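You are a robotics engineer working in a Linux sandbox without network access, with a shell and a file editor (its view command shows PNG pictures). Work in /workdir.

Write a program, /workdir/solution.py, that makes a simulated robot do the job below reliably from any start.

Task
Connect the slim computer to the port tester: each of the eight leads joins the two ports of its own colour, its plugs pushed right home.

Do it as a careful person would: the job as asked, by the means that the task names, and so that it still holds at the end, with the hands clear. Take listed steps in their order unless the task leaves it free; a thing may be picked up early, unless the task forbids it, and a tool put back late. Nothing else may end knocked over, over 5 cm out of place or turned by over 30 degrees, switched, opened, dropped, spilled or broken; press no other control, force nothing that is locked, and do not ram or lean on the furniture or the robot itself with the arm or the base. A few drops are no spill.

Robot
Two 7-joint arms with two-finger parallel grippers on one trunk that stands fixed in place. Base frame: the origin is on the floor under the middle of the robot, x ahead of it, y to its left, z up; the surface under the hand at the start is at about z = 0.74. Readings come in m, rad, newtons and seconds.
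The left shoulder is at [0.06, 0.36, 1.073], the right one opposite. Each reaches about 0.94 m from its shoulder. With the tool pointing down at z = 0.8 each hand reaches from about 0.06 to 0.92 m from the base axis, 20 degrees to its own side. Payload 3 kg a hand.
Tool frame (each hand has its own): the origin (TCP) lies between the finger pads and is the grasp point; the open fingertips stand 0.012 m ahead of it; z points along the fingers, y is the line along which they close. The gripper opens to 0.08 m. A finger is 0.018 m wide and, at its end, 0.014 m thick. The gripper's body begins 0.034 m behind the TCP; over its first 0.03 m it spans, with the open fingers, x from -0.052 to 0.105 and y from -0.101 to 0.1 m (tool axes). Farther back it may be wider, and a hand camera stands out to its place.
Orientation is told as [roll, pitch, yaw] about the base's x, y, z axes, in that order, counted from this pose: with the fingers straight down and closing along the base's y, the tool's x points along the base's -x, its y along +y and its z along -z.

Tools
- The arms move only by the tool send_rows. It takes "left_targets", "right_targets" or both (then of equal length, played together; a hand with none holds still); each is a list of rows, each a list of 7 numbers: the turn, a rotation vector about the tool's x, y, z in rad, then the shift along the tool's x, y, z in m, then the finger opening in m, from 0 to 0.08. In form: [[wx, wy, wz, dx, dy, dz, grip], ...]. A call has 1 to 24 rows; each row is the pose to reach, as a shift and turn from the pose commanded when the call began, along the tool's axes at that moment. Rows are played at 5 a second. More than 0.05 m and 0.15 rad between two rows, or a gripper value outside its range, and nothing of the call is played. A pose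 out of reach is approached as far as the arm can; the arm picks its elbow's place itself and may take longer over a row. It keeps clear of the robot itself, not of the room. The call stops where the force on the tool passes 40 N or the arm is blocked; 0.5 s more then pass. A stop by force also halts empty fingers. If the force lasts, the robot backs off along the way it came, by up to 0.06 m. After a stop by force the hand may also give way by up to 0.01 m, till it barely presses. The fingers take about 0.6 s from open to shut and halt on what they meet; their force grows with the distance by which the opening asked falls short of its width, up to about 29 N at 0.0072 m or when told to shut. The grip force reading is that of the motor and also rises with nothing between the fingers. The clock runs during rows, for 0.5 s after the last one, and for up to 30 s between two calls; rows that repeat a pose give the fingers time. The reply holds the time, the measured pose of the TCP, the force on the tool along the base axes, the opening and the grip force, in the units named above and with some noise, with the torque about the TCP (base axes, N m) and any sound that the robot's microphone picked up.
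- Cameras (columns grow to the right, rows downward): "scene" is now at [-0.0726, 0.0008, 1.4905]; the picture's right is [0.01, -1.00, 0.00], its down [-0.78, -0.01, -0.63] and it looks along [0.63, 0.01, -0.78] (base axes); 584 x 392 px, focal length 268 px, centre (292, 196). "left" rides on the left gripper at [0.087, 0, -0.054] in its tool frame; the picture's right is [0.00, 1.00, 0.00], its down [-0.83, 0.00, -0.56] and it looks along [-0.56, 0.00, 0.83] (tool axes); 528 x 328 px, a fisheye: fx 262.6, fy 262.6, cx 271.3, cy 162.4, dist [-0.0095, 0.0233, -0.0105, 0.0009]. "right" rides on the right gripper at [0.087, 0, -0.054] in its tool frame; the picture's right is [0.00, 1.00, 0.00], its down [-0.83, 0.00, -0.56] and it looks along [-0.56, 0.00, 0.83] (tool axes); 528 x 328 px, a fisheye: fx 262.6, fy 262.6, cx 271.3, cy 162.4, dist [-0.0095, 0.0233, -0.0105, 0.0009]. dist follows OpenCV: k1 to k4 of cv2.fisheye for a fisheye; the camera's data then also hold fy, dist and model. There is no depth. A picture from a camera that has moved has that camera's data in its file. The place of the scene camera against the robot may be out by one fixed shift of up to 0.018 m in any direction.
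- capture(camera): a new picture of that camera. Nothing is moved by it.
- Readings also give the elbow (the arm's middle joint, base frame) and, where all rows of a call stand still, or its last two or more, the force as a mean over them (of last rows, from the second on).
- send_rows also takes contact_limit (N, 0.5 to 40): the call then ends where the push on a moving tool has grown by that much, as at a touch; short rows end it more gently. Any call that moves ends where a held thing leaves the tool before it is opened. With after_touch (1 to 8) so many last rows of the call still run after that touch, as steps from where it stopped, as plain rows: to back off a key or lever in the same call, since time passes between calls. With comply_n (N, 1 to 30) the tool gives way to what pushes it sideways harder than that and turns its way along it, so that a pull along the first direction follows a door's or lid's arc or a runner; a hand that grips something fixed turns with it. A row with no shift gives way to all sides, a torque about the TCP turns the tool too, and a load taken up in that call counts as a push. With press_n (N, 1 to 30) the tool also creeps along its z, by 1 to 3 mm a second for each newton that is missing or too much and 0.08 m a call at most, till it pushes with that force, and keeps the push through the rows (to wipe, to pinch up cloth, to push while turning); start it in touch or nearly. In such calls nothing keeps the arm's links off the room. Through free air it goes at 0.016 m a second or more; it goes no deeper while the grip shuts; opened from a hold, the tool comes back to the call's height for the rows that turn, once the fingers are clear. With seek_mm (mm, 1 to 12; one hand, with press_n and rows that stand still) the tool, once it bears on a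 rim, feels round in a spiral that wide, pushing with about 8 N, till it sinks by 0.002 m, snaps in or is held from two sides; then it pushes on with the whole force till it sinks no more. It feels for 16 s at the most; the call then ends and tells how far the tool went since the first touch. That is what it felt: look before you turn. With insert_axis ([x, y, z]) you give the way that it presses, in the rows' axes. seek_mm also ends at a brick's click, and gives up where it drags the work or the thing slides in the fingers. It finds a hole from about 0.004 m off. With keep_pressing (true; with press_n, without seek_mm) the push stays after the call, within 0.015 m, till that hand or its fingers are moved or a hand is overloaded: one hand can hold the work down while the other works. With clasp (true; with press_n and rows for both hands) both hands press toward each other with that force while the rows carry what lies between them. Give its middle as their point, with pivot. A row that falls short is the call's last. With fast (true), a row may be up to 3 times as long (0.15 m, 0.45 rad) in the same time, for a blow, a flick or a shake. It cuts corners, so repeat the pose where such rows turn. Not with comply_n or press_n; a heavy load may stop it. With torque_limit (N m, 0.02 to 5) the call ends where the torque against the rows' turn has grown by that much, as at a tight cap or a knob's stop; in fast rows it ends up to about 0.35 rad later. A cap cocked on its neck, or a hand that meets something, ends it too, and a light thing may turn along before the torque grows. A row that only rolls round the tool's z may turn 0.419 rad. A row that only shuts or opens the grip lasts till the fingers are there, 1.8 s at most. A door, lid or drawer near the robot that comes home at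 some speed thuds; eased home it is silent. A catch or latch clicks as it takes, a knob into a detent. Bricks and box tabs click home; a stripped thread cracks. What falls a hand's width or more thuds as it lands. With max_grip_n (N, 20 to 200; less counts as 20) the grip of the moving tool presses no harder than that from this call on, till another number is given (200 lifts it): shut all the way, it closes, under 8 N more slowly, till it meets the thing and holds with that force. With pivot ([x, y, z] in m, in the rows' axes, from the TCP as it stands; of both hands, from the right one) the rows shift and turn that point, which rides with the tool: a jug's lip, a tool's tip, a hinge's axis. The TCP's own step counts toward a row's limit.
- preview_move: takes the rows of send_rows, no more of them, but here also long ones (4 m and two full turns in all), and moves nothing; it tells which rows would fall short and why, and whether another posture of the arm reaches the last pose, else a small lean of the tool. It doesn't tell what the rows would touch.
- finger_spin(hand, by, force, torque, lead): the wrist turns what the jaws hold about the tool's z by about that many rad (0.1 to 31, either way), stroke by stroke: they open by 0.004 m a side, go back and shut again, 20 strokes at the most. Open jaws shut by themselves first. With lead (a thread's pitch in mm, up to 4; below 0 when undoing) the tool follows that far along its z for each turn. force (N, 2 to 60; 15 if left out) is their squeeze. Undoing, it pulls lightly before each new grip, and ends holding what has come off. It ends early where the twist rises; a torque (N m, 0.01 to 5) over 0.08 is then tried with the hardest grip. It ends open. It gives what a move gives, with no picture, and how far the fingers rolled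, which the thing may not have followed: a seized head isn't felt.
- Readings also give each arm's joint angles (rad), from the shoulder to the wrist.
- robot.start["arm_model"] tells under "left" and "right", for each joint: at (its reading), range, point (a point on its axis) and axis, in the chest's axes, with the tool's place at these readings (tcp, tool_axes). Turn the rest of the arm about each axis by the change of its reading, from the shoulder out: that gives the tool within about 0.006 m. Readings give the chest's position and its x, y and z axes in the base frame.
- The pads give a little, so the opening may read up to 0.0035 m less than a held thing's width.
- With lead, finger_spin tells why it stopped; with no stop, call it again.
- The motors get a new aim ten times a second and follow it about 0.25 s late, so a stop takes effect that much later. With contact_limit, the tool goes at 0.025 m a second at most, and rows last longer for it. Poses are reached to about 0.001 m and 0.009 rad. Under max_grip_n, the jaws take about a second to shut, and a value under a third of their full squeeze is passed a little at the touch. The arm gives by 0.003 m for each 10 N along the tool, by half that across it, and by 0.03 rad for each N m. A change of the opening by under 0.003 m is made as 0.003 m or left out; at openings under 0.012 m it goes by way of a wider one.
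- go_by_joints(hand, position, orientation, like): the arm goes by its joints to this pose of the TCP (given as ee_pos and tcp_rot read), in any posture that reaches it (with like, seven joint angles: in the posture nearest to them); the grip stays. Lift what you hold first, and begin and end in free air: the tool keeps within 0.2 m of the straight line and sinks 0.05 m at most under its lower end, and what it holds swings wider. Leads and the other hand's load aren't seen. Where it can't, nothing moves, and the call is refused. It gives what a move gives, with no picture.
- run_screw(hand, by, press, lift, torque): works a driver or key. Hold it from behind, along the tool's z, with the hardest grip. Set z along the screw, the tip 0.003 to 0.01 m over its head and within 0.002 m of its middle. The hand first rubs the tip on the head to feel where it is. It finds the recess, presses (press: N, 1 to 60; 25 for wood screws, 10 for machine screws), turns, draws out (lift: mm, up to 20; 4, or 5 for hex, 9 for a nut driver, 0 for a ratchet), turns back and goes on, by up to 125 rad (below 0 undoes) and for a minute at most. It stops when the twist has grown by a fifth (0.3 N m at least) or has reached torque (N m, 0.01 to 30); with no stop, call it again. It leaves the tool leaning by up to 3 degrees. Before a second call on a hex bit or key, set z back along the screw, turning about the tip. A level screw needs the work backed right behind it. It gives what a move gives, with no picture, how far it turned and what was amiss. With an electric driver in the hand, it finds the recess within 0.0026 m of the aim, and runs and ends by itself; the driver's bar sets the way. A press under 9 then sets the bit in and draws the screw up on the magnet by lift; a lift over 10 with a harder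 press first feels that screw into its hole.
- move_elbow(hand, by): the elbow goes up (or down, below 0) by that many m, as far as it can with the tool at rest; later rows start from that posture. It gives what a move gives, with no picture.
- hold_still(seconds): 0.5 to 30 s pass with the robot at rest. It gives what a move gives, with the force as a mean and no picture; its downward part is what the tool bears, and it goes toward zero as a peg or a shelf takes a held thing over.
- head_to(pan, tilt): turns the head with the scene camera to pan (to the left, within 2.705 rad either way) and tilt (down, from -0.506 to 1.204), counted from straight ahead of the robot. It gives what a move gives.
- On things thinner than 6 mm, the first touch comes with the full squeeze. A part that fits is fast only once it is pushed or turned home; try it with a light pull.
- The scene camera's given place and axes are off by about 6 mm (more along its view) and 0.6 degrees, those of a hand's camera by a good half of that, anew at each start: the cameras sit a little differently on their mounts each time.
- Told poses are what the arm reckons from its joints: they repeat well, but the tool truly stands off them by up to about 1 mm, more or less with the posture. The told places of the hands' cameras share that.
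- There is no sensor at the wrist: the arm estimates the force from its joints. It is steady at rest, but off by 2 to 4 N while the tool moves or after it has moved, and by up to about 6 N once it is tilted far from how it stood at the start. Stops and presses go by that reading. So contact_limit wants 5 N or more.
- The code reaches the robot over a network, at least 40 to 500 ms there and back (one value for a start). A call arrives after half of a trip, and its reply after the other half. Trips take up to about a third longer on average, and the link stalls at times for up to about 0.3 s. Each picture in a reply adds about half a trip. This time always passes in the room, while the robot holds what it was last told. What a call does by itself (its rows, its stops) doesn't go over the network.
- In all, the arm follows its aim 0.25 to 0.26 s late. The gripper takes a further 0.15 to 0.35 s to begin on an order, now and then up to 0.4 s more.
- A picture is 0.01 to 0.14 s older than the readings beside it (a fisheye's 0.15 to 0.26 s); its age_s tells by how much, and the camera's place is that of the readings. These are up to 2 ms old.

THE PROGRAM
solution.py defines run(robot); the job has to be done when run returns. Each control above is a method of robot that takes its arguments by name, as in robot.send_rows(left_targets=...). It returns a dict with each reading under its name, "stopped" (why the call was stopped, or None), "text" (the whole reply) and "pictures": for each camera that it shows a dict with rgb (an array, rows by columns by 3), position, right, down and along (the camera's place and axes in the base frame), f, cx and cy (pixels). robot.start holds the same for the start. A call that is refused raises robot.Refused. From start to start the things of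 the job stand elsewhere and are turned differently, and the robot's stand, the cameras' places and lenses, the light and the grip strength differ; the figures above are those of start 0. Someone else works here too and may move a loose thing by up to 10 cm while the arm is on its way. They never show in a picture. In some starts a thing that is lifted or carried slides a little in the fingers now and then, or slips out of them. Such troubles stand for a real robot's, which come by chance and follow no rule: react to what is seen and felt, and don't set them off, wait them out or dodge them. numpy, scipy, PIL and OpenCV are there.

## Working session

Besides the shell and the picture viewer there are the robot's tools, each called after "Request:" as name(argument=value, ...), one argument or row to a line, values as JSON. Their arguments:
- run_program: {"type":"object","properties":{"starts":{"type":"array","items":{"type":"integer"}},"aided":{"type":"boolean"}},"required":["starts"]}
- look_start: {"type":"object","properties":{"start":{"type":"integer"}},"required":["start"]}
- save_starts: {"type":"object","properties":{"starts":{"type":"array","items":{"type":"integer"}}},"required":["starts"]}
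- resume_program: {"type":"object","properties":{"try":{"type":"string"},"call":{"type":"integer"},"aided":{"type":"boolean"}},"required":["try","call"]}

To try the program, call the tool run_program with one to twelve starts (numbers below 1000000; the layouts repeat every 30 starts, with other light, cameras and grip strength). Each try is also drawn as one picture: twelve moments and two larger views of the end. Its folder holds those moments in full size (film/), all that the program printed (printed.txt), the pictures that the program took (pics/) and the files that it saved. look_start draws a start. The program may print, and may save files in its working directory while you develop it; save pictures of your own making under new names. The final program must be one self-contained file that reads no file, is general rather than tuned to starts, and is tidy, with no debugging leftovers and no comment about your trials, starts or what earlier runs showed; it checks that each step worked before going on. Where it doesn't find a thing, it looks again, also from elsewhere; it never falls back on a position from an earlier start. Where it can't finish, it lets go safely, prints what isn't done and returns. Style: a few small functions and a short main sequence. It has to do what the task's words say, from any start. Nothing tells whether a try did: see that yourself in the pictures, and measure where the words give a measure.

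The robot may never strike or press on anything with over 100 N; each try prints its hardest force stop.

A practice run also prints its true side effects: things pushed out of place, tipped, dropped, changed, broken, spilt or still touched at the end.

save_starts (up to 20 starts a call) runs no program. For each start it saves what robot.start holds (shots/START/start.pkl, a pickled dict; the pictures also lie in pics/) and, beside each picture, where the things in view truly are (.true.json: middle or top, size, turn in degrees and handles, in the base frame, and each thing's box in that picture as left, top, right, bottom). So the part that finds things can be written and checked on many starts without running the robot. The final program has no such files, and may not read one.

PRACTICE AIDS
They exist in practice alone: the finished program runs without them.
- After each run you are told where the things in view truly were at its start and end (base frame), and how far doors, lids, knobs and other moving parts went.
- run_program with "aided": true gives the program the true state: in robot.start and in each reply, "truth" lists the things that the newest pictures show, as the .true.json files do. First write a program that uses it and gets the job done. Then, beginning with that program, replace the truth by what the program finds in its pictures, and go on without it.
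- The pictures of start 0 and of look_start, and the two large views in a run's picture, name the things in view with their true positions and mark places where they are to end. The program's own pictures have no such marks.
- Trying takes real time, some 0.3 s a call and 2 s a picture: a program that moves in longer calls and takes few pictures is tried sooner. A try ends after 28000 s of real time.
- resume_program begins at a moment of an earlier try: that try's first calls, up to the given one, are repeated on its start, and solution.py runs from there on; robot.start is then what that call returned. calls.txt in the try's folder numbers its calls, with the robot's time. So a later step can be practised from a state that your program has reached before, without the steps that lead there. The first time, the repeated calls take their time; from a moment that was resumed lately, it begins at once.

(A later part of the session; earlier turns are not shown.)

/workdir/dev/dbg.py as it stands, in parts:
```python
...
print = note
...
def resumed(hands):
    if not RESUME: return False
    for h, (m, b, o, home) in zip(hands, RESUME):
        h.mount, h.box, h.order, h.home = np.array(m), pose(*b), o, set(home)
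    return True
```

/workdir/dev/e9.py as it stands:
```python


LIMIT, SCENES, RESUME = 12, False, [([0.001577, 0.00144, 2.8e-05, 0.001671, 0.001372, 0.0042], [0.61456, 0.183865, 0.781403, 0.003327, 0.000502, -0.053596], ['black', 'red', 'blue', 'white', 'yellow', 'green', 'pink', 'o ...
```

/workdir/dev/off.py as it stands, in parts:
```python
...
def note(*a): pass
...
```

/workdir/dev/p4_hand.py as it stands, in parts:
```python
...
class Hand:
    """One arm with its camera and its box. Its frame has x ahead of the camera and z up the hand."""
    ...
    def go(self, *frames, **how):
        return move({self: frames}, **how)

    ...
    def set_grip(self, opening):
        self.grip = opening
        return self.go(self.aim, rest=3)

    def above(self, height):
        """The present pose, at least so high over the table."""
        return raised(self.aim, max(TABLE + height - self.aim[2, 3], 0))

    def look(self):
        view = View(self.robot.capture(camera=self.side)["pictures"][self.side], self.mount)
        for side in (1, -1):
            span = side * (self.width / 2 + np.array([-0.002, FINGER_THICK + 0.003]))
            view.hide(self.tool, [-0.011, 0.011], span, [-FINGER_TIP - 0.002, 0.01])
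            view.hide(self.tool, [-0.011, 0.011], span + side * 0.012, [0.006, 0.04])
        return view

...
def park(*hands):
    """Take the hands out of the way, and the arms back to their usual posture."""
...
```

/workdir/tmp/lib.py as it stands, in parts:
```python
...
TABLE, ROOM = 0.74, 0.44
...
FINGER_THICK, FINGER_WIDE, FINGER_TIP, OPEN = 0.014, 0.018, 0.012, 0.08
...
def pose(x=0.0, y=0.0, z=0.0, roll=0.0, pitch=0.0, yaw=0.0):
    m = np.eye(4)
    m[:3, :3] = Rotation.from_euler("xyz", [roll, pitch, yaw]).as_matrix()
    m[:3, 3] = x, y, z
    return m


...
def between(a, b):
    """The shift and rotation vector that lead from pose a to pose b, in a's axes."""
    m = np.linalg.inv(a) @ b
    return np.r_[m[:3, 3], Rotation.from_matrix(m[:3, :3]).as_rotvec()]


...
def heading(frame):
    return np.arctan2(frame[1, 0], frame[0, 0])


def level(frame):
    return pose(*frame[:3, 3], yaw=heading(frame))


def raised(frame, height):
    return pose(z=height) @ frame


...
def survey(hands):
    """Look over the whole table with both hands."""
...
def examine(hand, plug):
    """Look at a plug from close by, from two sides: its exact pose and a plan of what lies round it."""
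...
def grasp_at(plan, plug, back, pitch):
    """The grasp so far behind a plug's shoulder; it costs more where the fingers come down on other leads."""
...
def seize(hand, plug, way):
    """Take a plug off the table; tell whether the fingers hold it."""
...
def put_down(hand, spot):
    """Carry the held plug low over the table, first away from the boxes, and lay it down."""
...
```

```bash
cd /workdir; cat dev/p7_handle.py dev/p8_main.py dev/e7.py dev/dbg.py; cat dev/mk.sh dev/res.sh
```

```text
# ---------------------------------------------------------------- handling a plug

Held = namedtuple("Held", "colour frame width square")


def seize(hand, plug, way):
    """Take a plug off the table; tell whether the fingers hold it."""
    kind, frame = KINDS[plug.colour], plug.frame
    hand.grip = way.width + 0.006
    hand.go(hand.above(0.09), raised(way.frame, 0.075))
    if not hand.reach(raised(way.frame, 0.016)):
        return False
    hand.go(way.frame, step=0.003, rest=1, contact_limit=9)
    miss = between(way.frame, hand.tool)
    note("down", np.round(miss * 1000, 1), hand.force, hand.joints)  # dbg
    if np.linalg.norm(miss[:3]) > 0.0025:
        hand.look()  # dbg
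        spread(hand)
        hand.look()  # dbg
        return False
    if way.width == RELIEF_WIDTH:
        hand.set_grip(RELIEF_WIDTH + 0.003)
        hand.go(hand.aim @ pose(0.0035), step=0.002, rest=1)
        frame = frame @ pose(kind.body + FINGER_WIDE / 2 + 0.002 + local(frame, hand.tool[:3, 3])[0])
    hand.set_grip(0)
    frame = np.linalg.inv(hand.tool) @ frame
    (x, _, z), (roll, pitch, _) = frame[:3, 3], angles(frame)
    square = -0.0018 < hand.width - way.width < 0.0008
    hand.held = Held(plug.colour, pose(x, 0, z, roll * (way.width == RELIEF_WIDTH and abs(roll) < 0.3), pitch), hand.width, square)
    note("took", hand.side, plug.colour, hand.width, np.array([x, z, roll, pitch]), hand.force)  # dbg
    if not square: hand.look()  # dbg
    return holds(hand) and hand.go(raised(hand.aim, 0.02), step=0.008) and holds(hand)


def spread(hand):
    """Draw aside whatever the fingertips have come down on."""
    hand.go(raised(hand.tool, -0.002))
    hand.set_grip(hand.width + 0.04)


def holds(hand):
    return hand.held is not None and hand.width > 0.0045 and abs(hand.width - hand.held.width) < 0.0015


def carrying(hand, frame):
    """The hand's pose that puts the held plug at a frame."""
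    return frame @ np.linalg.inv(hand.held.frame)


def let_go(hand):
    hand.set_grip(np.clip(hand.width + 0.006, 0.012, OPEN))
    hand.held = None
    hand.go(raised(hand.aim, 0.02), step=0.008)


def put_down(hand, spot):
    """Carry the held plug low over the table, first away from the boxes, and lay it down."""
    kind = KINDS[hand.held.colour]
    at = carrying(hand, pose(*spot[:2, 3], TABLE + (kind.height if hand.held.square else kind.width) / 2 + 0.0005, yaw=heading(spot)))
    over = raised(at, 0.055)
    hand.go(pose(min(over[0, 3] - hand.aim[0, 3], 0), 0, over[2, 3] - hand.aim[2, 3]) @ hand.aim, over, raised(at, 0.015), step=0.02)
    hand.go(at, step=0.004, contact_limit=8)
    note("put", hand.numbers(at), np.round(between(at, hand.tool) * 1000, 1), hand.width)  # dbg


def topple(hand, side):
    """Tip the plug that stands on its edge between the fingers onto its face, by a rising stroke from one side."""
    gap = (0.05 - hand.width) / 2
    hand.set_grip(0.05)
    start = pose(*hand.tool[:2, 3], TABLE + FINGER_TIP + 0.006, yaw=heading(hand.tool)) @ pose(y=side * (gap - 0.002))
    hand.go(start, start @ pose(0, side * 0.018, 0.012), step=0.003, rest=1)
    hand.look()  # dbg


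def rake(hand, way):
    hand.grip = 0.006
    hand.go(hand.above(0.11), raised(way.frame, 0.1))
    if hand.reach(raised(way.frame, 0.02)):
        hand.go(way.frame, step=0.004, rest=1, contact_limit=12)
        note("rake down", np.round(between(way.frame, hand.tool) * 1000, 1), hand.force, round(apart(way.frame, way.end), 3))  # dbg
        hand.look()  # dbg
        hand.go(raised(way.end, max(hand.tool[2, 3] - way.end[2, 3] - 0.002, 0)), step=0.008, contact_limit=20)
        hand.look()  # dbg
    hand.go(raised(hand.aim, 0.015), step=0.005)


def push(hand, home):
    """Push the held plug straight in, step by step, and wiggle it if it jams; tell how far it is past home."""
    axis, idle, rim = hand.box[:3, 0], hand.force, 0.002 - KINDS[hand.held.colour].tip
    ahead, wiggles = (hand.aim - home)[:3, 3] @ axis, 0
    for _ in range(18):
        force, depth = (idle - hand.force) @ axis, (hand.tool - home)[:3, 3] @ axis
        note("   push", np.round(ahead * 1000, 1), np.round((hand.tool - home)[:3, 3] @ hand.box[:3, :3] * 1000, 1), np.round(hand.force @ hand.box[:3, :3], 1), hand.width, wiggles)  # dbg
        if depth > 0.0035 or wiggles == 2 or force > (12 if "snap" in hand.heard else 11 if depth < rim else 30):
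            break
        if force > 16.5:
            wiggles += 1
            hand.go(*(pose(*hand.box[:3, 1:3] @ (np.cos(t), 1.5 * np.sin(t)) * 0.0012) @ hand.aim for t in np.arange(9) * np.pi / 4), hand.aim)
        step = np.clip((20 - force) / 2800, 0, 0.002)
        ahead += step
        if not hand.go(raised(pose(*ahead * axis) @ home, SAG * max(force + 1400 * step, 0)), rest=1):
            break
    return depth


def plug_in(hand):
    """Put the held plug into its port and let go of it; tell whether it snapped home."""
    colour = hand.held.colour
    tip = KINDS[colour].tip
    hand.go(hand.above(0.11), raised(carrying(hand, hand.port(colour) @ pose(-0.025)), 0.065), step=0.03, rest=2)
    if not holds(hand) or not follow_box(hand, hand.look()):
        return False
    hand.heard = ""
    hand.go(carrying(hand, hand.port(colour) @ pose(-tip - 0.008)), step=0.015)
    for offset in ((0, 0), (0, 0.0015), (0, -0.0015), (0.0015, 0), (-0.0015, 0)):
        port = hand.port(colour) @ pose(0, *offset)
        if not hand.reach(carrying(hand, port @ pose(-tip - 0.002))) or not holds(hand):
            break
        depth = push(hand, carrying(hand, port))
        hand.go(hand.tool, rest=1)
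        note("pushed", hand.side, colour, offset, round(depth * 1000, 1), hand.heard)  # dbg
        if "snap" in hand.heard:
            hand.set_grip(max(hand.width + 0.0031, 0.016 if hand.width < 0.007 else 0.012))
            hand.held = None
            hand.go(raised(hand.aim, 0.024), step=0.004)
            note("   off", hand.force)  # dbg
            return True
        hand.look()  # dbg
        if depth > 0:
            break
    hand.go(carrying(hand, hand.port(colour) @ pose(-tip - 0.012)), step=0.005)
    return False
# ---------------------------------------------------------------- the job

End = namedtuple("End", "hand plug other_end way barred", defaults=(None, False))


def loose_ends(hands, plugs):
    """The plugs seen that still have to go in, each with its hand and the place of its lead's other end."""
    for colour in COLOURS:
        free = [hand for hand in hands if colour not in hand.home]
        seen = [plug for plug in plugs if plug.colour == colour][:len(free)]
        seen.sort(key=lambda plug: -plug.frame[1, 3])
        if len(seen) < len(free) and seen and local(hands[0].middle(), seen[0].frame[:3, 3])[1] < 0:
            free = free[::-1]
        for hand, plug in zip(free, seen):
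            others = [other.frame for other in seen if other is not plug]
            yield End(hand, plug, others[0] if others else hand.other.port(colour) @ pose(-0.05))


def next_end(hands, plan, plugs):
    """Which plug to take next: those near the boxes and the outermost early, but none whose lead would hang over a near one."""
    middle, costs = hands[0].middle(), []
    ends = [end._replace(way=best_way(end.hand, end.plug, plan, plan)) for end in loose_ends(hands, plugs)]
    near = [end for end in ends if local(middle, end.plug.frame[:3, 3])[0] > -0.145 and end.way]
    for end in ends:
        hand, plug, way = end.hand, end.plug, end.way
        ahead, side, _ = local(middle, plug.frame[:3, 3])
        way or note("  end", plug.colour, hand.side, "NO WAY", hand.numbers(plug.frame))  # dbg
        if way is None:
            continue
        covered = [other.way.deed for other in near if other.hand is hand and other is not end
                   and hand.out * local(hand.port(plug.colour), other.plug.frame[:3, 3])[1] < 0.07]
        harm = max((0.7 if deed == "insert" else 3 for deed in covered), default=0)
        cost = (way.cost + harm * (way.deed == "insert") + 4 * max(1.1 - plug.score, 0)
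                - 4 * abs(side) - 3 * ahead - 1.2 * (ahead > -0.145) - 5 * beside_box(hand, plug))
        note("  end", plug.colour, hand.side, round(plug.score, 2), np.round([ahead, side, heading(plug.frame)], 3), way.deed, round(way.cost, 2), round(cost, 2))  # dbg
        costs.append((cost, end._replace(barred=harm > 1 and way.deed != "insert")))
    return min(costs, key=lambda pair: pair[0])[1] if costs else None


def deal_with(end, plan):
    """Look closely at a plug, then insert it, or bring it to where it can be taken."""
    hand, colour = end.hand, end.plug.colour
    park(hand.other)
    plug, near = examine(hand, end.plug)
    way = plug and best_way(hand, plug, near, plan, end.barred)
    note("WAY", way and (way.deed, round(way.cost, 2), way.width, np.round(between(level(plug.frame), way.frame)[[0, 2, 4]], 4)))  # dbg
    hand.tries.update((colour, deed) for deed in ([way.deed] if way else ["insert", "move", "rake"]))
    if way and way.deed == "rake":
        rake(hand, way)
    elif way:
        if seize(hand, plug, way) and way.deed == "insert" and hand.held.square and plug_in(hand):
            hand.home.add(colour)
            return
        if holds(hand):
            put_down(hand, free_spot(hand, plan, plug, end.other_end))
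            if not hand.held.square and not KINDS[colour].round and way.width != RELIEF_WIDTH:
                topple(hand, (-1) ** hand.tries[colour, way.deed])
        let_go(hand)


def find_boxes(hands):
    park(*hands)
    for hand in hands:
        looks = [pose(x, hand.out * y, TABLE + 0.26) for x, y in ((0.55, 0.16), (0.62, 0.1), (0.48, 0.22), (0.66, 0.2))]
        found = any(study_box(hand, look) for look in looks)
        park(hand)
        if not found:
            return False
    return True


def run(robot):
    hands = left, right = Hand(robot, "left"), Hand(robot, "right")
    left.other, right.other = right, left
    if not resumed(hands) and not find_boxes(hands):
        return
    for _ in range(LIMIT):
        plan, plugs = survey(hands)
        end = next_end(hands, plan, plugs)
        if end is None:
            break
        note("JOB", end[0].side, end[1].colour, end.way.deed, round(end.way.cost, 2))  # dbg
        deal_with(end, plan)
        end.hand.go(end.hand.above(0.13), step=0.02)
        park(end.hand)
        checkpoint(hands)  # dbg
    park(*hands)
    for hand in hands:
        missing = [colour for colour in COLOURS if colour not in hand.home]
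        if missing:
            print(f"Not plugged in on the {hand.side}:", ", ".join(missing))


LIMIT, SCENES, RESUME = 28, False, None


# ---- development wrapper
import pickle as _pk, time as _tm, traceback as _tb
np.set_printoptions(precision=4, suppress=True, linewidth=170)
_LOG = open("log.txt", "w")
_PICS = {}
_STATE = {"calls": 0, "t": 0.0, "last": {}}
_print = print
def note(*a):
    _print(f"[{_STATE['calls']} t={_STATE['t']:.0f} p{len(_PICS)}]", *a, file=_LOG, flush=True)
class _Spy:
    def __init__(s, r): s._r = r; s.start = r.start; s.Refused = r.Refused; _STATE["last"] = r.start
    def __getattr__(s, name):
        f = getattr(s._r, name)
        def call(**kw):
            rep = f(**kw); _STATE["calls"] += 1
            if name == "capture":
                c = kw["camera"]; p = dict(rep["pictures"][c]); l = _STATE["last"]
                if c != "scene": p.update(tcp=l[c + "_ee_pos"], rot=l[c + "_tcp_rot"], w=l[c + "_width"])
                p["truth"] = rep.get("truth"); p["side"] = c
                _PICS[f"{len(_PICS)}"] = p
            elif "time" in rep and "left_ee_pos" in rep:
                _STATE["t"] = rep["time"]; _STATE["last"] = rep
                odd = [l for l in rep["text"].split("\n") if l and not l.startswith(("left_", "right_", "time", "chest", "head", "truth", "left j", "right j", "stops so"))]
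                if odd: note("   reply:", " | ".join(odd)[:400])
            return rep
        return call
_run = run
def run(robot):
    try: _run(_Spy(robot))
    except Exception: _print(_tb.format_exc()[-1500:])
    finally: _pk.dump(_PICS, open("pics.pkl", "wb"))
print = note
def dump_plan(plan, plugs):
    im = np.uint8(np.clip(plan.rgb / plan.sum, 0, 255)).copy()
    tints = np.array([k.tint for k in KINDS.values()]); tints[0] = (0, 1.4, 1.4)
    im2 = np.uint8(np.clip(plan.like @ tints * 170, 0, 255))
    im = np.ascontiguousarray(im[::-1, ::-1]); im2 = np.ascontiguousarray(im2[::-1, ::-1])
    for p in plugs:
        kd = KINDS[p.colour]
        uv = np.array(im.shape[1::-1]) - 1 - plan.cells(place(p.frame, [(0, kd.width / 2, 0), (-kd.body, kd.width / 2, 0), (-kd.body, -kd.width / 2, 0), (0, -kd.width / 2, 0), (kd.tip, 0, 0)]))
        cv2.polylines(im2, [np.int32(uv * 8)], True, (255, 255, 255), 1, cv2.LINE_AA, 3)
        cv2.putText(im2, f"{p.colour[:3]}{p.score:.2f}", tuple(np.int32(uv[0] + (-20, -12))), 0, .4, (255, 255, 255), 1)
    tag = "s" if plan.step > 0.0009 else "e"
    cv2.imwrite(f"{tag}{len(_PICS):03d}.jpg", np.hstack([im, im2])[..., ::-1], [1, 92])
def snap_scene(hand):
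    if SCENES: hand.robot.capture(camera="scene")
def checkpoint(hands):
    note("CHECKPOINT", _STATE["calls"], [(h.mount.round(6).tolist(), h.numbers(h.box).round(6).tolist(), h.order, sorted(h.home)) for h in hands])
def resumed(hands):
    if not RESUME: return False
    for h, (m, b, o, home) in zip(hands, RESUME):
        h.mount, h.box, h.order, h.home = np.array(m), pose(*b), o, set(home)
    return True
#!/bin/bash
cd /workdir
out=""
for f in dev/p[0-9]_*.py; do [ -n "$out" ] && out+=$'\n\n\n'; out+="$(cat $f)"; done
echo "$out" > tmp/lib.py
cp tmp/lib.py solution.py
[ -n "$1" ] && cat dev/$1.py >> solution.py
cat dev/dbg.py >> solution.py
python3 -m py_compile solution.py
#!/bin/bash
# res.sh RUN CALL LIMIT : build for resuming at a checkpoint
cd /workdir
R=$(grep "CHECKPOINT $2 " runs/$1/log.txt | sed "s/.*CHECKPOINT $2 //")
[ -z "$R" ] && { echo no such checkpoint; exit 1; }
printf "\n\nLIMIT, SCENES, RESUME = $3, False, %s\n" "$R" > dev/e9.py
dev/mk.sh e9
```

```bash
cd /workdir; python3 dev/plans.py 021_start60 sh 0.8 3; python3 -c "
from PIL import Image; print(Image.open('tmp/a.png').size)"; cat dev/plans.py; ls runs/021_start60
```

```text
(2352, 1504)
import sys,cv2,numpy as np,glob
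d=f'runs/{sys.argv[1]}'; kind=sys.argv[2]; f=float(sys.argv[3]); n=int(sys.argv[4]); keys=sys.argv[5:]
half = kind.endswith('h'); kind=kind[0]
fs=[f'{d}/{kind}{int(k):03d}.jpg' for k in keys] or sorted(glob.glob(f'{d}/{kind}[0-9]*.jpg'))
ims=[]
for p in fs:
    im=cv2.imread(p)
    if half: im=im[:,:im.shape[1]//2]
    im=cv2.resize(im,None,fx=f,fy=f,interpolation=cv2.INTER_AREA if f<1 else cv2.INTER_CUBIC); cv2.putText(im,p.split('/')[-1][:-4],(5,20),0,.6,(0,255,255),2); ims.append(im)
h=max(i.shape[0] for i in ims); w=max(i.shape[1] for i in ims)
ims=[cv2.copyMakeBorder(i,0,h-i.shape[0],0,w-i.shape[1],0) for i in ims]
while len(ims)%n: ims.append(ims[0]*0)
cv2.imwrite('tmp/a.png',np.vstack([np.hstack(ims[i:i+n]) for i in range(0,len(ims),n)]))
calls.txt
e006.jpg
e014.jpg
e021.jpg
e029.jpg
e037.jpg
e045.jpg
e053.jpg
e061.jpg
e069.jpg
e076.jpg
e084.jpg
e091.jpg
film
film.png
log.txt
pics
pics.pkl
printed.txt
s004.jpg
s012.jpg
s019.jpg
s027.jpg
s035.jpg
s043.jpg
s051.jpg
s059.jpg
s067.jpg
s074.jpg
s082.jpg
s089.jpg
solution.py
```

View /workdir/tmp/a.png

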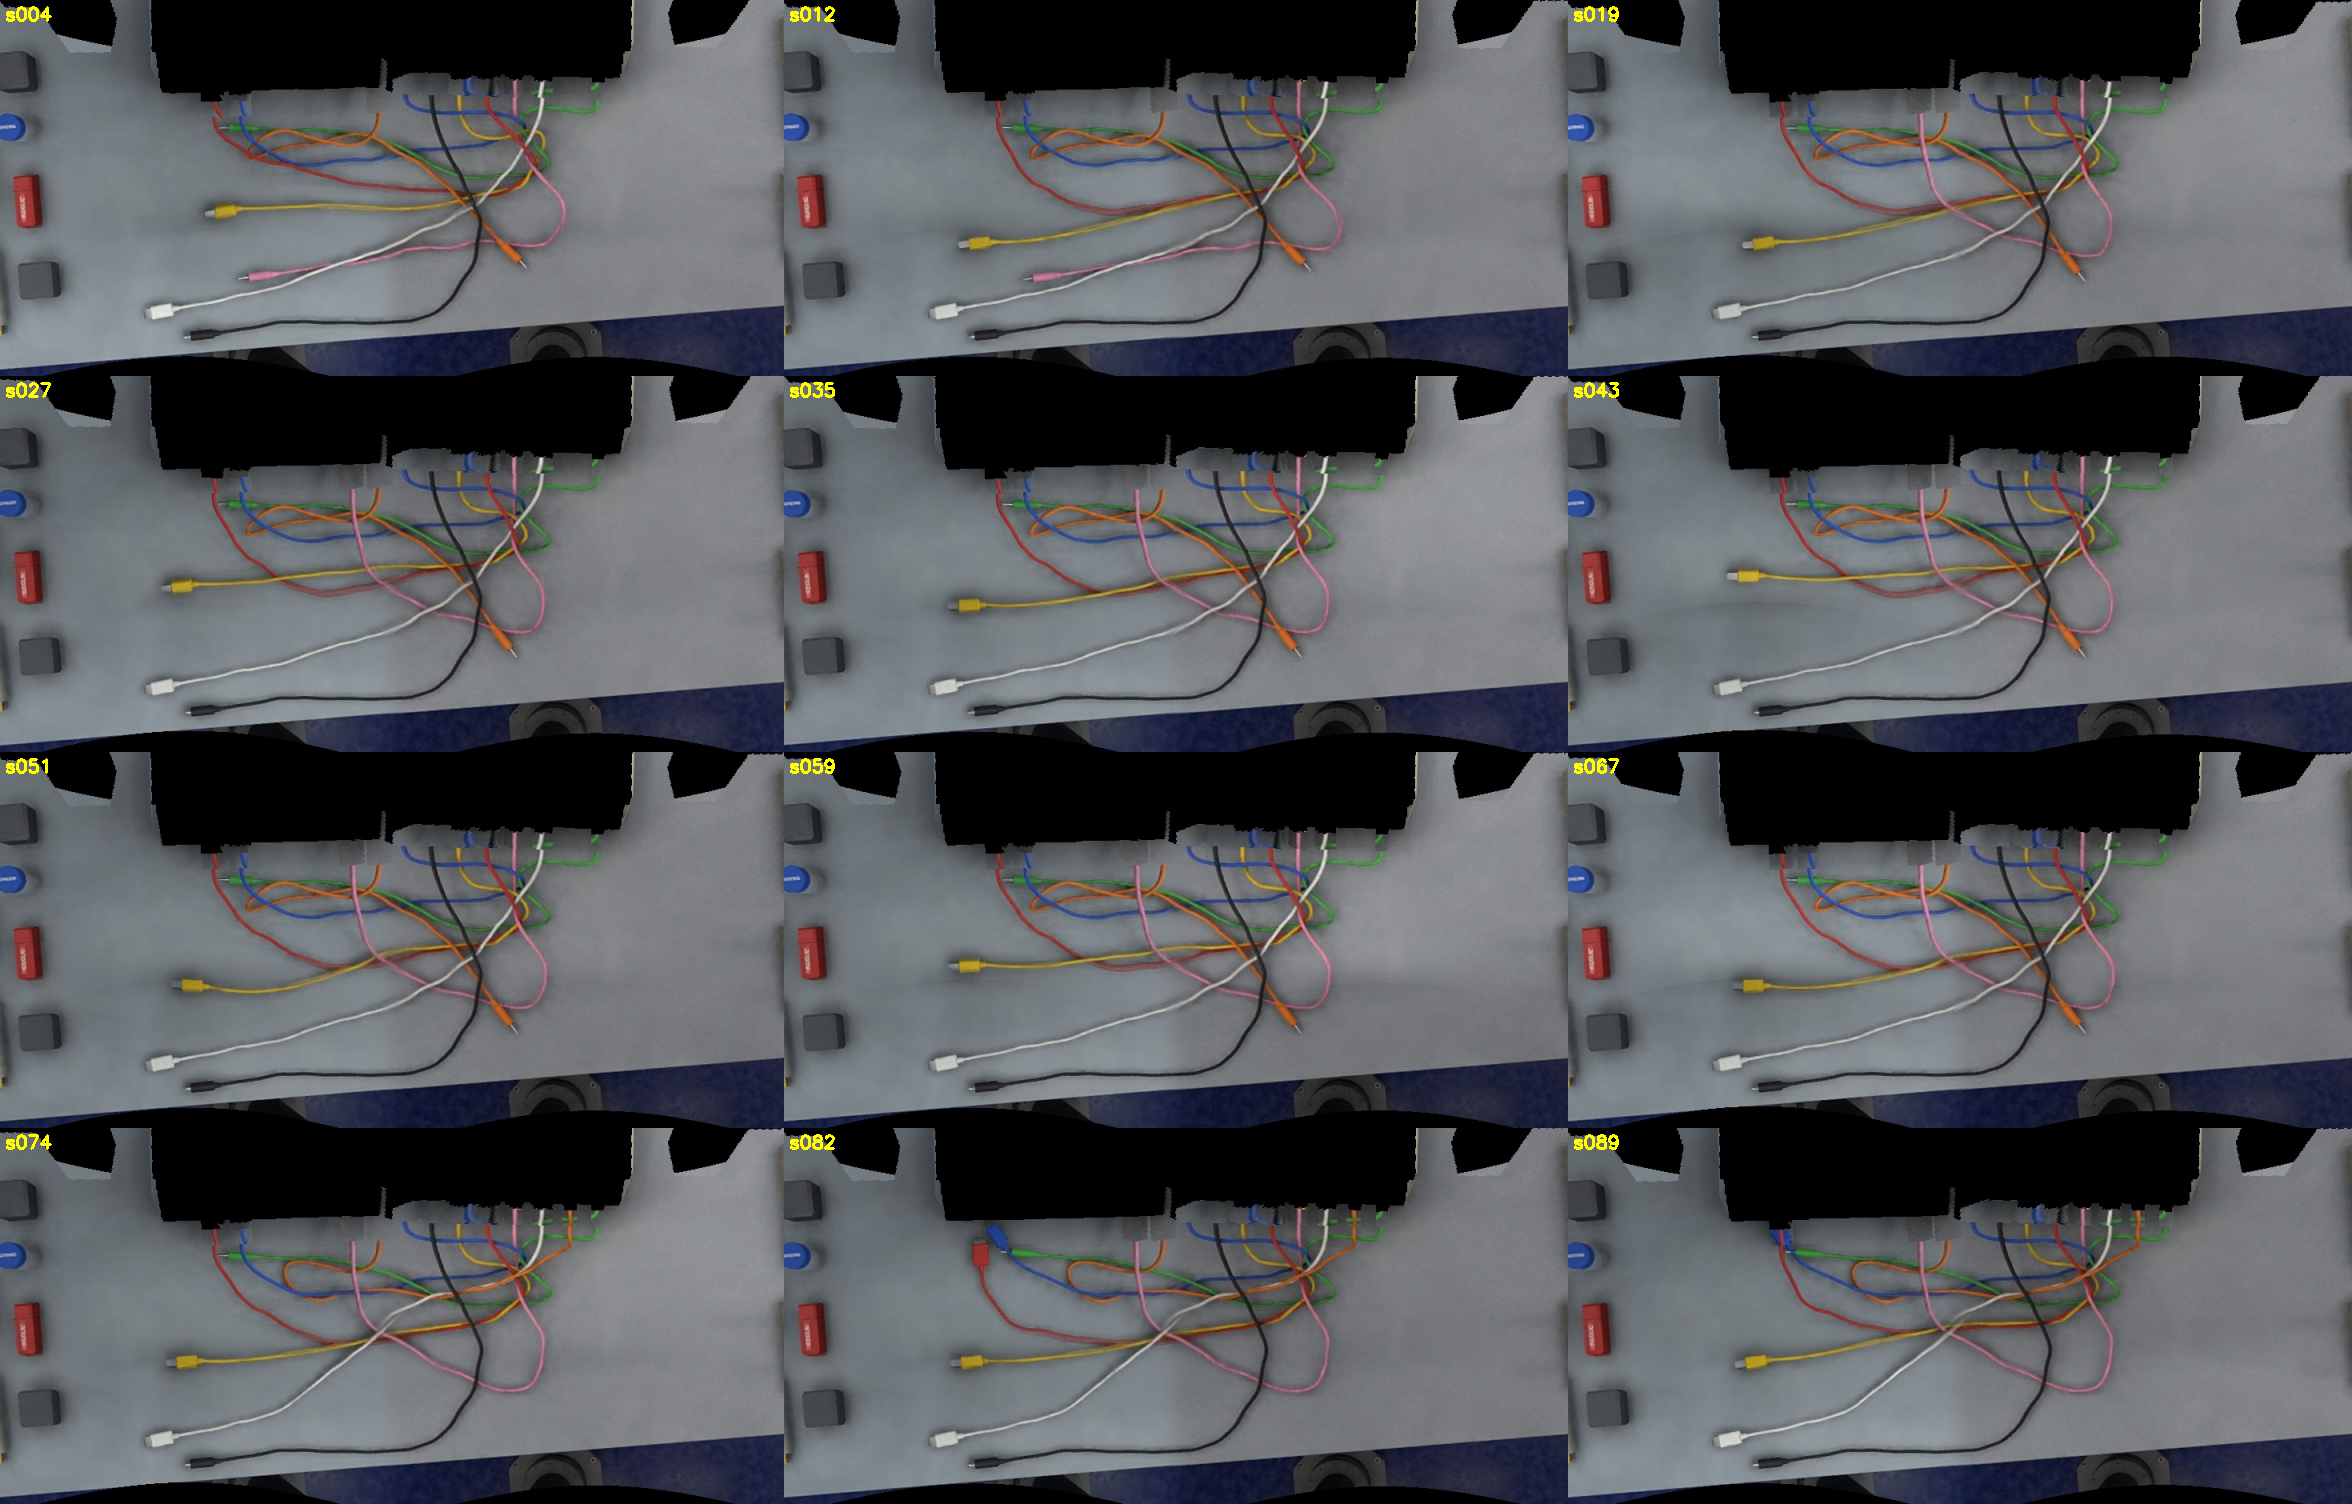

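```bash
cd /workdir; grep -v "  end \|CHECKPOINT\|push \|joints" runs/021_start60/log.txt | cut -c1-220 | sed -n 1,75p; cat dev/zoom.py
```

```text
[6 t=593 p4] box left 179 [-0.2  0.2 -0.5 -2.6 -0.2 -1.8] 0.92
[6 t=593 p4] box right 152 [-0.1  0.2 -0.   0.   0.3  0.2] 0.88
[6 t=593 p4] JOB left yellow insert 0.0
[11 t=603 p6] fit yellow 0.84 [0.4644 0.2642 0.7457] [1.5757 0.0549 1.6406] 0.3 [-1.8 -0.4]
[11 t=603 p6] WAY ('move', 1.2, 0.015, array([-0.02 ,  0.006,  0.   ]))
[14 t=609 p6] down [ 0.6 -0.   0.8  7.  -2.   1.4] [0.2 1.2 0.5] [-1.581 -0.915  2.094  2.461  1.452  0.766  0.976]
[15 t=611 p6] took left yellow 0.0125 [ 0.0194 -0.0068  1.5638  0.002 ] [0.  1.  0.2]
[19 t=616 p7] put [ 0.4173  0.288   0.7548  0.     -0.002   1.4871] [ 0.6  0.1  0.6  2.  -3.  -2.1] 0.0125
[32 t=635 p12] box left 170 [ 0.7 -0.   0.6 -1.4  0.  -1.1] 0.92
[32 t=635 p12] box right 151 [ 0.4  0.1 -0.3  1.  -0.6  0.3] 0.88
[32 t=635 p12] JOB left pink insert 1.0
[37 t=646 p14] fit pink 0.78 [0.3792 0.2286 0.7444] [ 0.     -0.0007  1.6057] 0.3 [-0.6 -0.7]
[37 t=646 p14] WAY ('insert', np.float64(1.0), 0.01, array([-0.021 ,  0.0103,  0.    ]))
[41 t=653 p14] down [-0.3 -0.7  0.8  5.  -3.   0.3] [-1.3  0.1  3.1] [-1.36  -0.742  2.136  2.648  1.508  0.611  1.031]
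[42 t=654 p14] took left pink 0.0088 [ 0.0209 -0.0113 -0.002   0.004 ] [-1.8 -0.6  3.4]
[45 t=660 p15] box left 161 [ 0.1  0.  -0.1  2.  -0.8  0.8] 0.81
[56 t=671 p15]    reply: heard: snap
[58 t=673 p15] pushed left pink (0, 0) -0.5 heard: snap
[60 t=676 p15]    off [-0.8  1.6  0.2]
[68 t=687 p19] box left 178 [-0.3 -1.1 -1.  -2.2 -0.5 -0.2] 0.92
[68 t=687 p19] box right 146 [ 0.3 -0.4  0.5  0.3 -0.4  0.5] 0.88
[68 t=687 p19] JOB left yellow insert 0.0
[73 t=697 p21] fit yellow 0.84 [0.4274 0.3038 0.7463] [1.5689 0.0464 1.6144] 0.5 [-1.2 -0. ]
[73 t=697 p21] WAY ('move', 2.0, 0.015, array([-0.02 ,  0.006,  0.   ]))
[76 t=702 p21] down [-0.1 -0.4  0.1  0.  -2.   1.6] [-1.1  0.   0.9] [-1.679 -0.737  2.18   2.592  1.463  0.586  0.822]
[77 t=704 p21] took left yellow 0.0125 [ 0.0201 -0.0061  1.5708  0.002 ] [-1.2  0.   0.8]
[81 t=709 p22] put [ 0.4742  0.3019  0.7541  0.     -0.002   1.4873] [ 0.  -0.  -0.1  2.   2.   4.7] 0.0125
[94 t=728 p27] box left 185 [-0.2  0.4 -0.1 -0.5  0.6 -0.1] 0.93
[94 t=728 p27] box right 150 [-0.5  0.1 -0.3 -0.5 -0.2 -0.3] 0.89
[94 t=728 p27] JOB left yellow insert 0.0
[99 t=737 p29] fit yellow 0.85 [0.4703 0.3177 0.7459] [1.5567 0.0568 1.6079] 0.5 [-1.6 -0.2]
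[99 t=737 p29] WAY ('insert', np.float64(2.5), 0.015, array([-0.02 ,  0.006,  0.   ]))
[102 t=743 p29] down [ 0.3 -0.3 -0.2  3.  -2.   1.1] [-0.9  0.5  0.9] [ 0.012  0.407  0.084  2.609 -0.257  0.134  1.951]
[103 t=745 p29] took left yellow 0.0125 [ 0.0197 -0.0059  1.5678  0.002 ] [-1.2  0.4  0.8]
[107 t=750 p30] put [ 0.4332  0.296   0.7539 -0.     -0.002   1.4871] [ 0.5 -0.3 -0.   4.   2.   4.9] 0.0125
[121 t=771 p35] box left 183 [-0.5 -0.1 -0.1  0.1 -0.1 -0.3] 0.92
[121 t=771 p35] box right 154 [ 0.3  0.2  0.   0.5 -0.8 -0.1] 0.89
[121 t=771 p35] JOB left yellow insert 0.8
[127 t=782 p37] fit yellow 0.84 [0.4458 0.3155 0.7459] [1.5631 0.0589 1.5449] 0.4 [-1.6 -0.1]
[127 t=782 p37] WAY ('move', 2.8, 0.015, array([-0.02 ,  0.006,  0.   ]))
[130 t=788 p37] down [-0.7  0.6 -0.1  3.   2.   0.1] [-2.3  1.2  0.5] [ 0.023  0.377  0.075  2.686 -0.305  0.087  1.941]
[131 t=790 p37] took left yellow 0.0125 [ 0.0208 -0.006   1.5678 -0.    ] [-2.4  0.8  0.6]
[135 t=794 p38] put [0.4738 0.3016 0.754  0.     0.     1.4869] [-0.9  0.4  0.6 -0.   4.   2.1] 0.0125
[149 t=815 p43] box left 178 [0.3 0.3 0.5 1.2 0.7 0.5] 0.92
[149 t=815 p43] box right 155 [-0.2  0.3  0.6 -1.5  0.3 -0.9] 0.9
[149 t=815 p43] JOB left yellow insert 0.8
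[154 t=824 p45] fit yellow 0.84 [0.4856 0.3185 0.7466] [1.5739 0.0499 1.4847] 0.4 [-0.9  0.3]
[154 t=824 p45] WAY ('insert', np.float64(3.3), 0.015, array([-0.02 ,  0.006,  0.   ]))
[158 t=831 p45] down [-0.  -0.5 -0.4 -2.  -0.   4.3] [-0.9  0.5  0.5] [ 0.016  0.422  0.08   2.574 -0.229  0.148  1.805]
[159 t=832 p45] took left yellow 0.0125 [ 0.0201 -0.0056  1.5728 -0.    ] [-1.1  0.5  0.2]
[163 t=837 p46] put [0.4424 0.2852 0.7536 0.     0.     1.4867] [-0.1 -0.6 -0.2 -2.   0.  -2.7] 0.0125
[177 t=859 p51] box left 178 [ 0.3 -0.1  0.  -1.6 -0.6 -0.7] 0.91
[177 t=859 p51] box right 157 [-0.1 -0.  -0.1  1.4  0.   1.2] 0.9
[177 t=859 p51] JOB left yellow insert 1.6
[182 t=868 p53] fit yellow 0.83 [0.4417 0.3074 0.7459] [1.5638 0.0409 1.4306] 0.4 [-1.6 -0.6]
[182 t=868 p53] WAY ('move', 3.6, 0.015, array([-0.02 ,  0.006,  0.   ]))
[185 t=874 p53] down [ 0.2 -0.  -0.9  3.  -4.   4.4] [-0.6  0.3  0.2] [ 0.014  0.377  0.082  2.691 -0.405  0.086  1.929]
[186 t=876 p53] took left yellow 0.0125 [ 0.0197 -0.0052  1.5678  0.004 ] [-0.7  0.6  0.3]
[190 t=881 p54]    reply: stopped in row 4 (left hand): the force on the tool changed by as much as was asked; the commanded pose now lies on the row's line, as far along as the tool got
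[190 t=881 p54] put [ 0.4682  0.2934  0.7531 -0.     -0.004   1.487 ] [ 0.4 -0.2 -0.2  5.  -6.   2. ] 0.0125
[204 t=903 p59] box left 180 [-0.3 -0.  -0.2  0.6  0.4  0.4] 0.92
[204 t=903 p59] box right 154 [-0.1  0.1 -0.4  0.2 -0.1  0.6] 0.9
[204 t=903 p59] JOB left yellow insert 1.6
[209 t=912 p61] fit yellow 0.85 [0.4665 0.3135 0.7457] [1.5705 0.0626 1.531 ] 0.4 [-1.8 -0.2]
[209 t=912 p61] WAY ('insert', np.float64(4.1), 0.015, array([-0.02 ,  0.006,  0.   ]))
[213 t=919 p61] down [-0.1 -0.3 -0.6  0.  -1.   0. ] [-1.1 -0.4  1.6] [ 0.045  0.401  0.066  2.627 -0.239  0.117  1.874]
[214 t=921 p61] took left yellow 0.0125 [ 0.02   -0.0061  1.5728  0.001 ] [-1.6 -0.7  1.4]
[218 t=926 p62] put [ 0.428   0.2963  0.7541  0.     -0.001   1.4875] [-0.4 -0.3  0.4 -0.  -1.  -3.5] 0.0125
[232 t=947 p67] box left 175 [ 0.  -0.2  0.3  0.1  0.3 -0.5] 0.92
[232 t=947 p67] box right 145 [ 0.2 -0.4 -0.1  0.1  0.2 -0.6] 0.89
[232 t=947 p67] JOB right orange insert 1.07
[237 t=954 p69] fit orange 0.83 [ 0.3582 -0.0973  0.7459] [ 0.001   0.0516 -2.5859] 3.0 [0.9 2.3]
[237 t=954 p69] WAY ('insert', np.float64(1.0), 0.01, array([-0.021 ,  0.0101,  0.    ]))
[242 t=966 p69] down [ 0.1 -0.3  0.3 -1.  -0.   2.9] [-0.7 -0.1  1.5] [-1.991 -0.431  2.843  2.573  0.684  0.199 -3.498]
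[243 t=968 p69] took right orange 0.0088 [ 0.0209 -0.0104  0.002   0.0516] [-0.8 -0.1  1.6]
import sys,pickle,cv2,numpy as np,re
exec(open('tmp/lib.py').read())
# zoom.py RUN ncols pic... : crops round the plug fitted right after that picture
run=sys.argv[1]; n=int(sys.argv[2]); P=pickle.load(open(f'runs/{run}/pics.pkl','rb')); ims=[]
fits={}
for l in open(f'runs/{run}/log.txt'):
    m=re.match(r'\[\d+ t=\d+ p(\d+)\] fit (\w+) [\d.]+ \[(.*?)\] \[(.*?)\]',l)
    if m: fits[int(m[1])]=pose(*map(float,m[3].split()),*map(float,m[4].split()))
for k in sys.argv[3:]:
    k=int(k)
    for j in (k,k+1):
        v=View(P[str(j)],np.zeros(6)); c=v.project(place(fits[k+2],(-.012,0,0)))
        M=np.float32([[-4,0,4*c[0]+150],[0,-4,4*c[1]+170]])
        im=cv2.warpAffine(P[str(j)]['rgb'],M,(300,340),flags=cv2.INTER_CUBIC); cv2.putText(im,str(j),(5,20),0,.6,(255,255,0),2); ims.append(im)
while len(ims)%n: ims.append(ims[0]*0)
cv2.imwrite('tmp/a.png',np.vstack([np.hstack(ims[i:i+n]) for i in range(0,len(ims),n)])[...,::-1])
```

```bash
cd /workdir; cat dev/sheet.py; python3 dev/sheet.py 021_start60 1.0 3 4 5 6 21 29 37 45 53 61; 
```

```text
import sys,pickle,cv2,numpy as np
P=pickle.load(open(f'runs/{sys.argv[1]}/pics.pkl','rb'))
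f=float(sys.argv[2]); n=int(sys.argv[3]); keys=sys.argv[4:] or list(P)
ims=[]
for k in keys:
    im=P[k]['rgb']
    im=im[::-1,::-1] if P[k].get('model') else im[40:368,28:556]
    im=cv2.resize(im,None,fx=f,fy=f,interpolation=cv2.INTER_CUBIC); cv2.putText(im,k,(30,25),0,0.7,(255,255,0),2); ims.append(im)
while len(ims)%n: ims.append(ims[0]*0)
cv2.imwrite('tmp/a.png',np.vstack([np.hstack(ims[i:i+n]) for i in range(0,len(ims),n)])[...,::-1])
```

View /workdir/tmp/a.png

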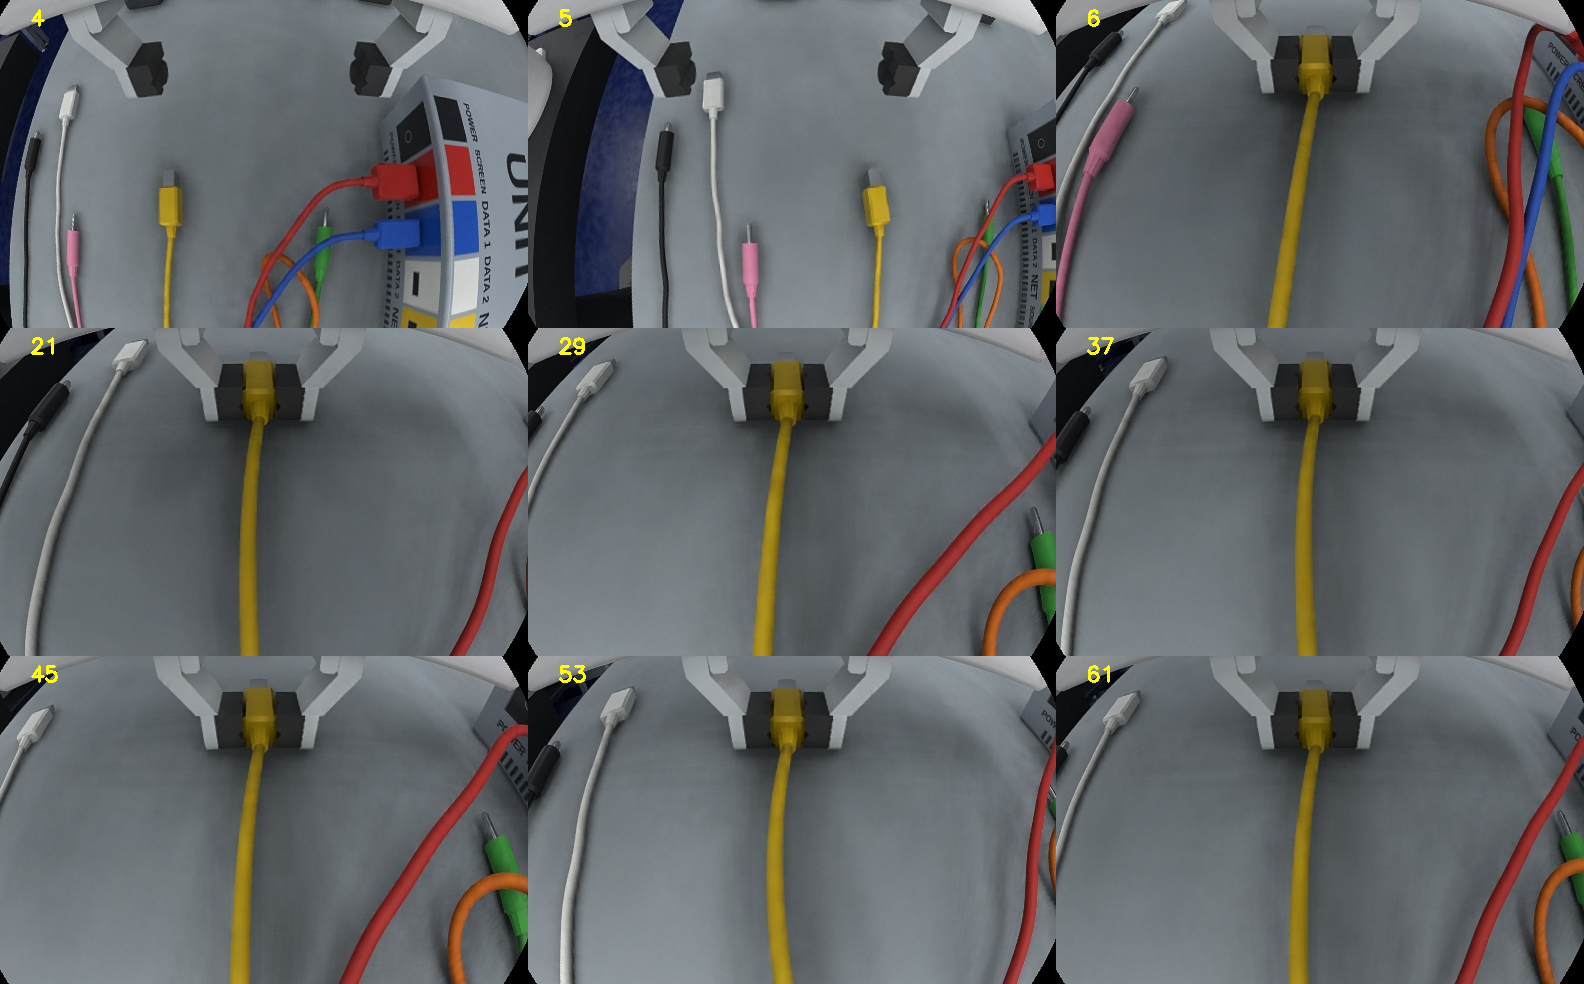

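```bash
cd /workdir; python3 dev/sheet.py 021_start60 1.0 3 7 22 30 38 46 54 62 76 77; 
```

```text
(no output)
```

View /workdir/tmp/a.png

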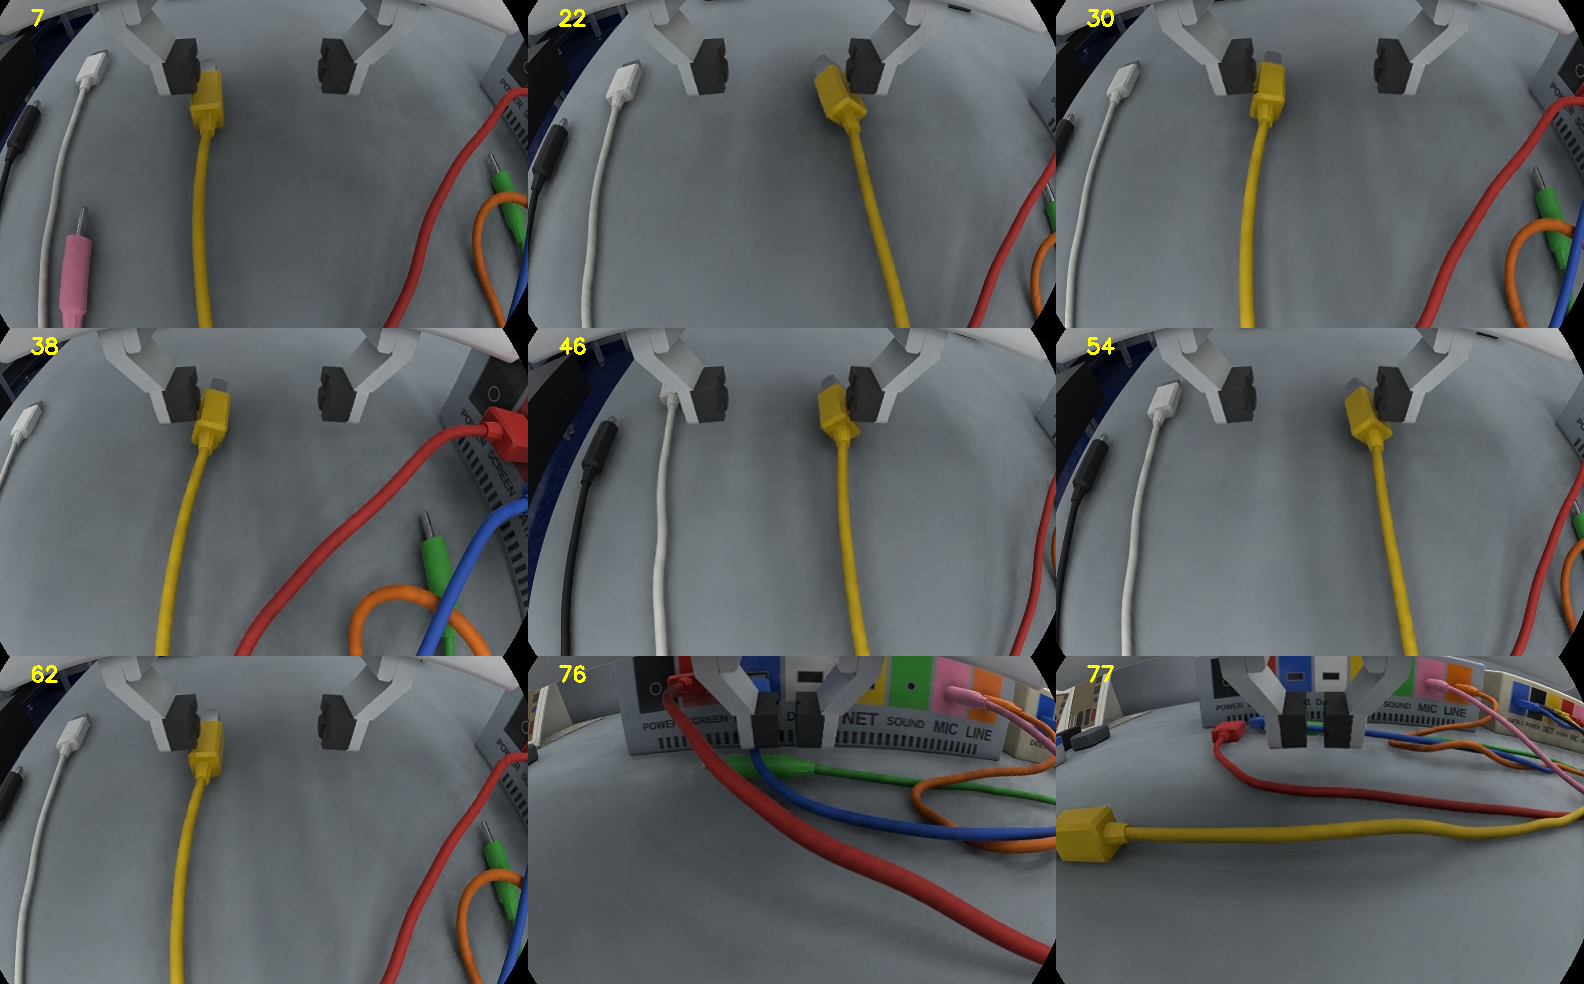

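```bash
cd /workdir; cat > dev/x1.py <<'EOF'

def tilt_release(hand, side, tilt=0.85):
    at = pose(*hand.aim[:2, 3], TABLE + 0.006 + 0.095 * np.sin(tilt) - 0.033 * np.cos(tilt), roll=-side * tilt, yaw=heading(hand.aim))
    hand.go(hand.above(0.065), raised(at, 0.01), at, step=0.02, rest=1)
    note("tilted", hand.force, np.round(between(at, hand.tool) * 1000, 1))
    hand.look()
    hand.set_grip(hand.width + 0.012)
    hand.look()
    hand.go(raised(hand.aim, 0.03)); hand.go(level(hand.aim))

def press_roll(hand, side, high):
    wide = hand.width + 0.0006
    put_down(hand, pose(*hand.aim[:2, 3], TABLE, yaw=heading(hand.aim)) @ pose(hand.held.frame[0, 3]))
    hand.set_grip(0.04)
    foot = pose(*hand.tool[:2, 3], TABLE + FINGER_TIP - 0.0012, yaw=heading(hand.tool))
    arc = [foot @ pose(0, side * (wide / 2 - 0.0012 - 0.02 + high * np.sin(a)), high * np.cos(a)) for a in np.arange(-0.12, 0.9, 0.1)]
    hand.go(foot @ pose(z=high + 0.005), raised(arc[0], 0.005), arc[0], step=0.004, rest=2)
    note("pressed", hand.force); hand.look()
    hand.go(*arc, rest=1)
    note("rolled", hand.force); hand.look()
    hand.go(raised(hand.aim, 0.03), step=0.01)

def run(robot):
    hands = left, right = Hand(robot, "left"), Hand(robot, "right")
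    left.other, right.other = right, left
    resumed(hands)
    plan, plugs = survey(hands)
    park(right)
    plug = [p for p in plugs if p.colour == "yellow"][0]
    for method, side in (("P", 1), ("P", -1), ("P", -1), ("P", 1), ("B", -1), ("B", 1), ("B", 1), ("B", -1), (None, 0)):
        left.grip = OPEN
        left.go(left.above(0.12))
        seen, near = examine(left, plug)
        plug = seen or plug
        seize(left, plug, grasp_at(near, plug, 0.014, 0))
        note("METHOD", method, side, "width before", left.width)
        if method == "P": press_roll(left, side, 0.015 if left.width < 0.0135 else 0.013)
        if method == "B": tilt_release(left, side)
        left.held = None
EOF
cat > dev/xres.sh <<'EOF'
#!/bin/bash
# xres.sh RUN CALL XFILE : experiment from a checkpoint
cd /workdir
R=$(grep "CHECKPOINT $2 " runs/$1/log.txt | sed "s/.*CHECKPOINT $2 //")
printf "\n\nLIMIT, SCENES, RESUME = 1, False, %s\n" "$R" > dev/e9.py
cat dev/$3.py >> dev/e9.py
dev/mk.sh e9
EOF
chmod +x dev/xres.sh; dev/xres.sh 018_start60 430 x1
```

```text
(no output)
```

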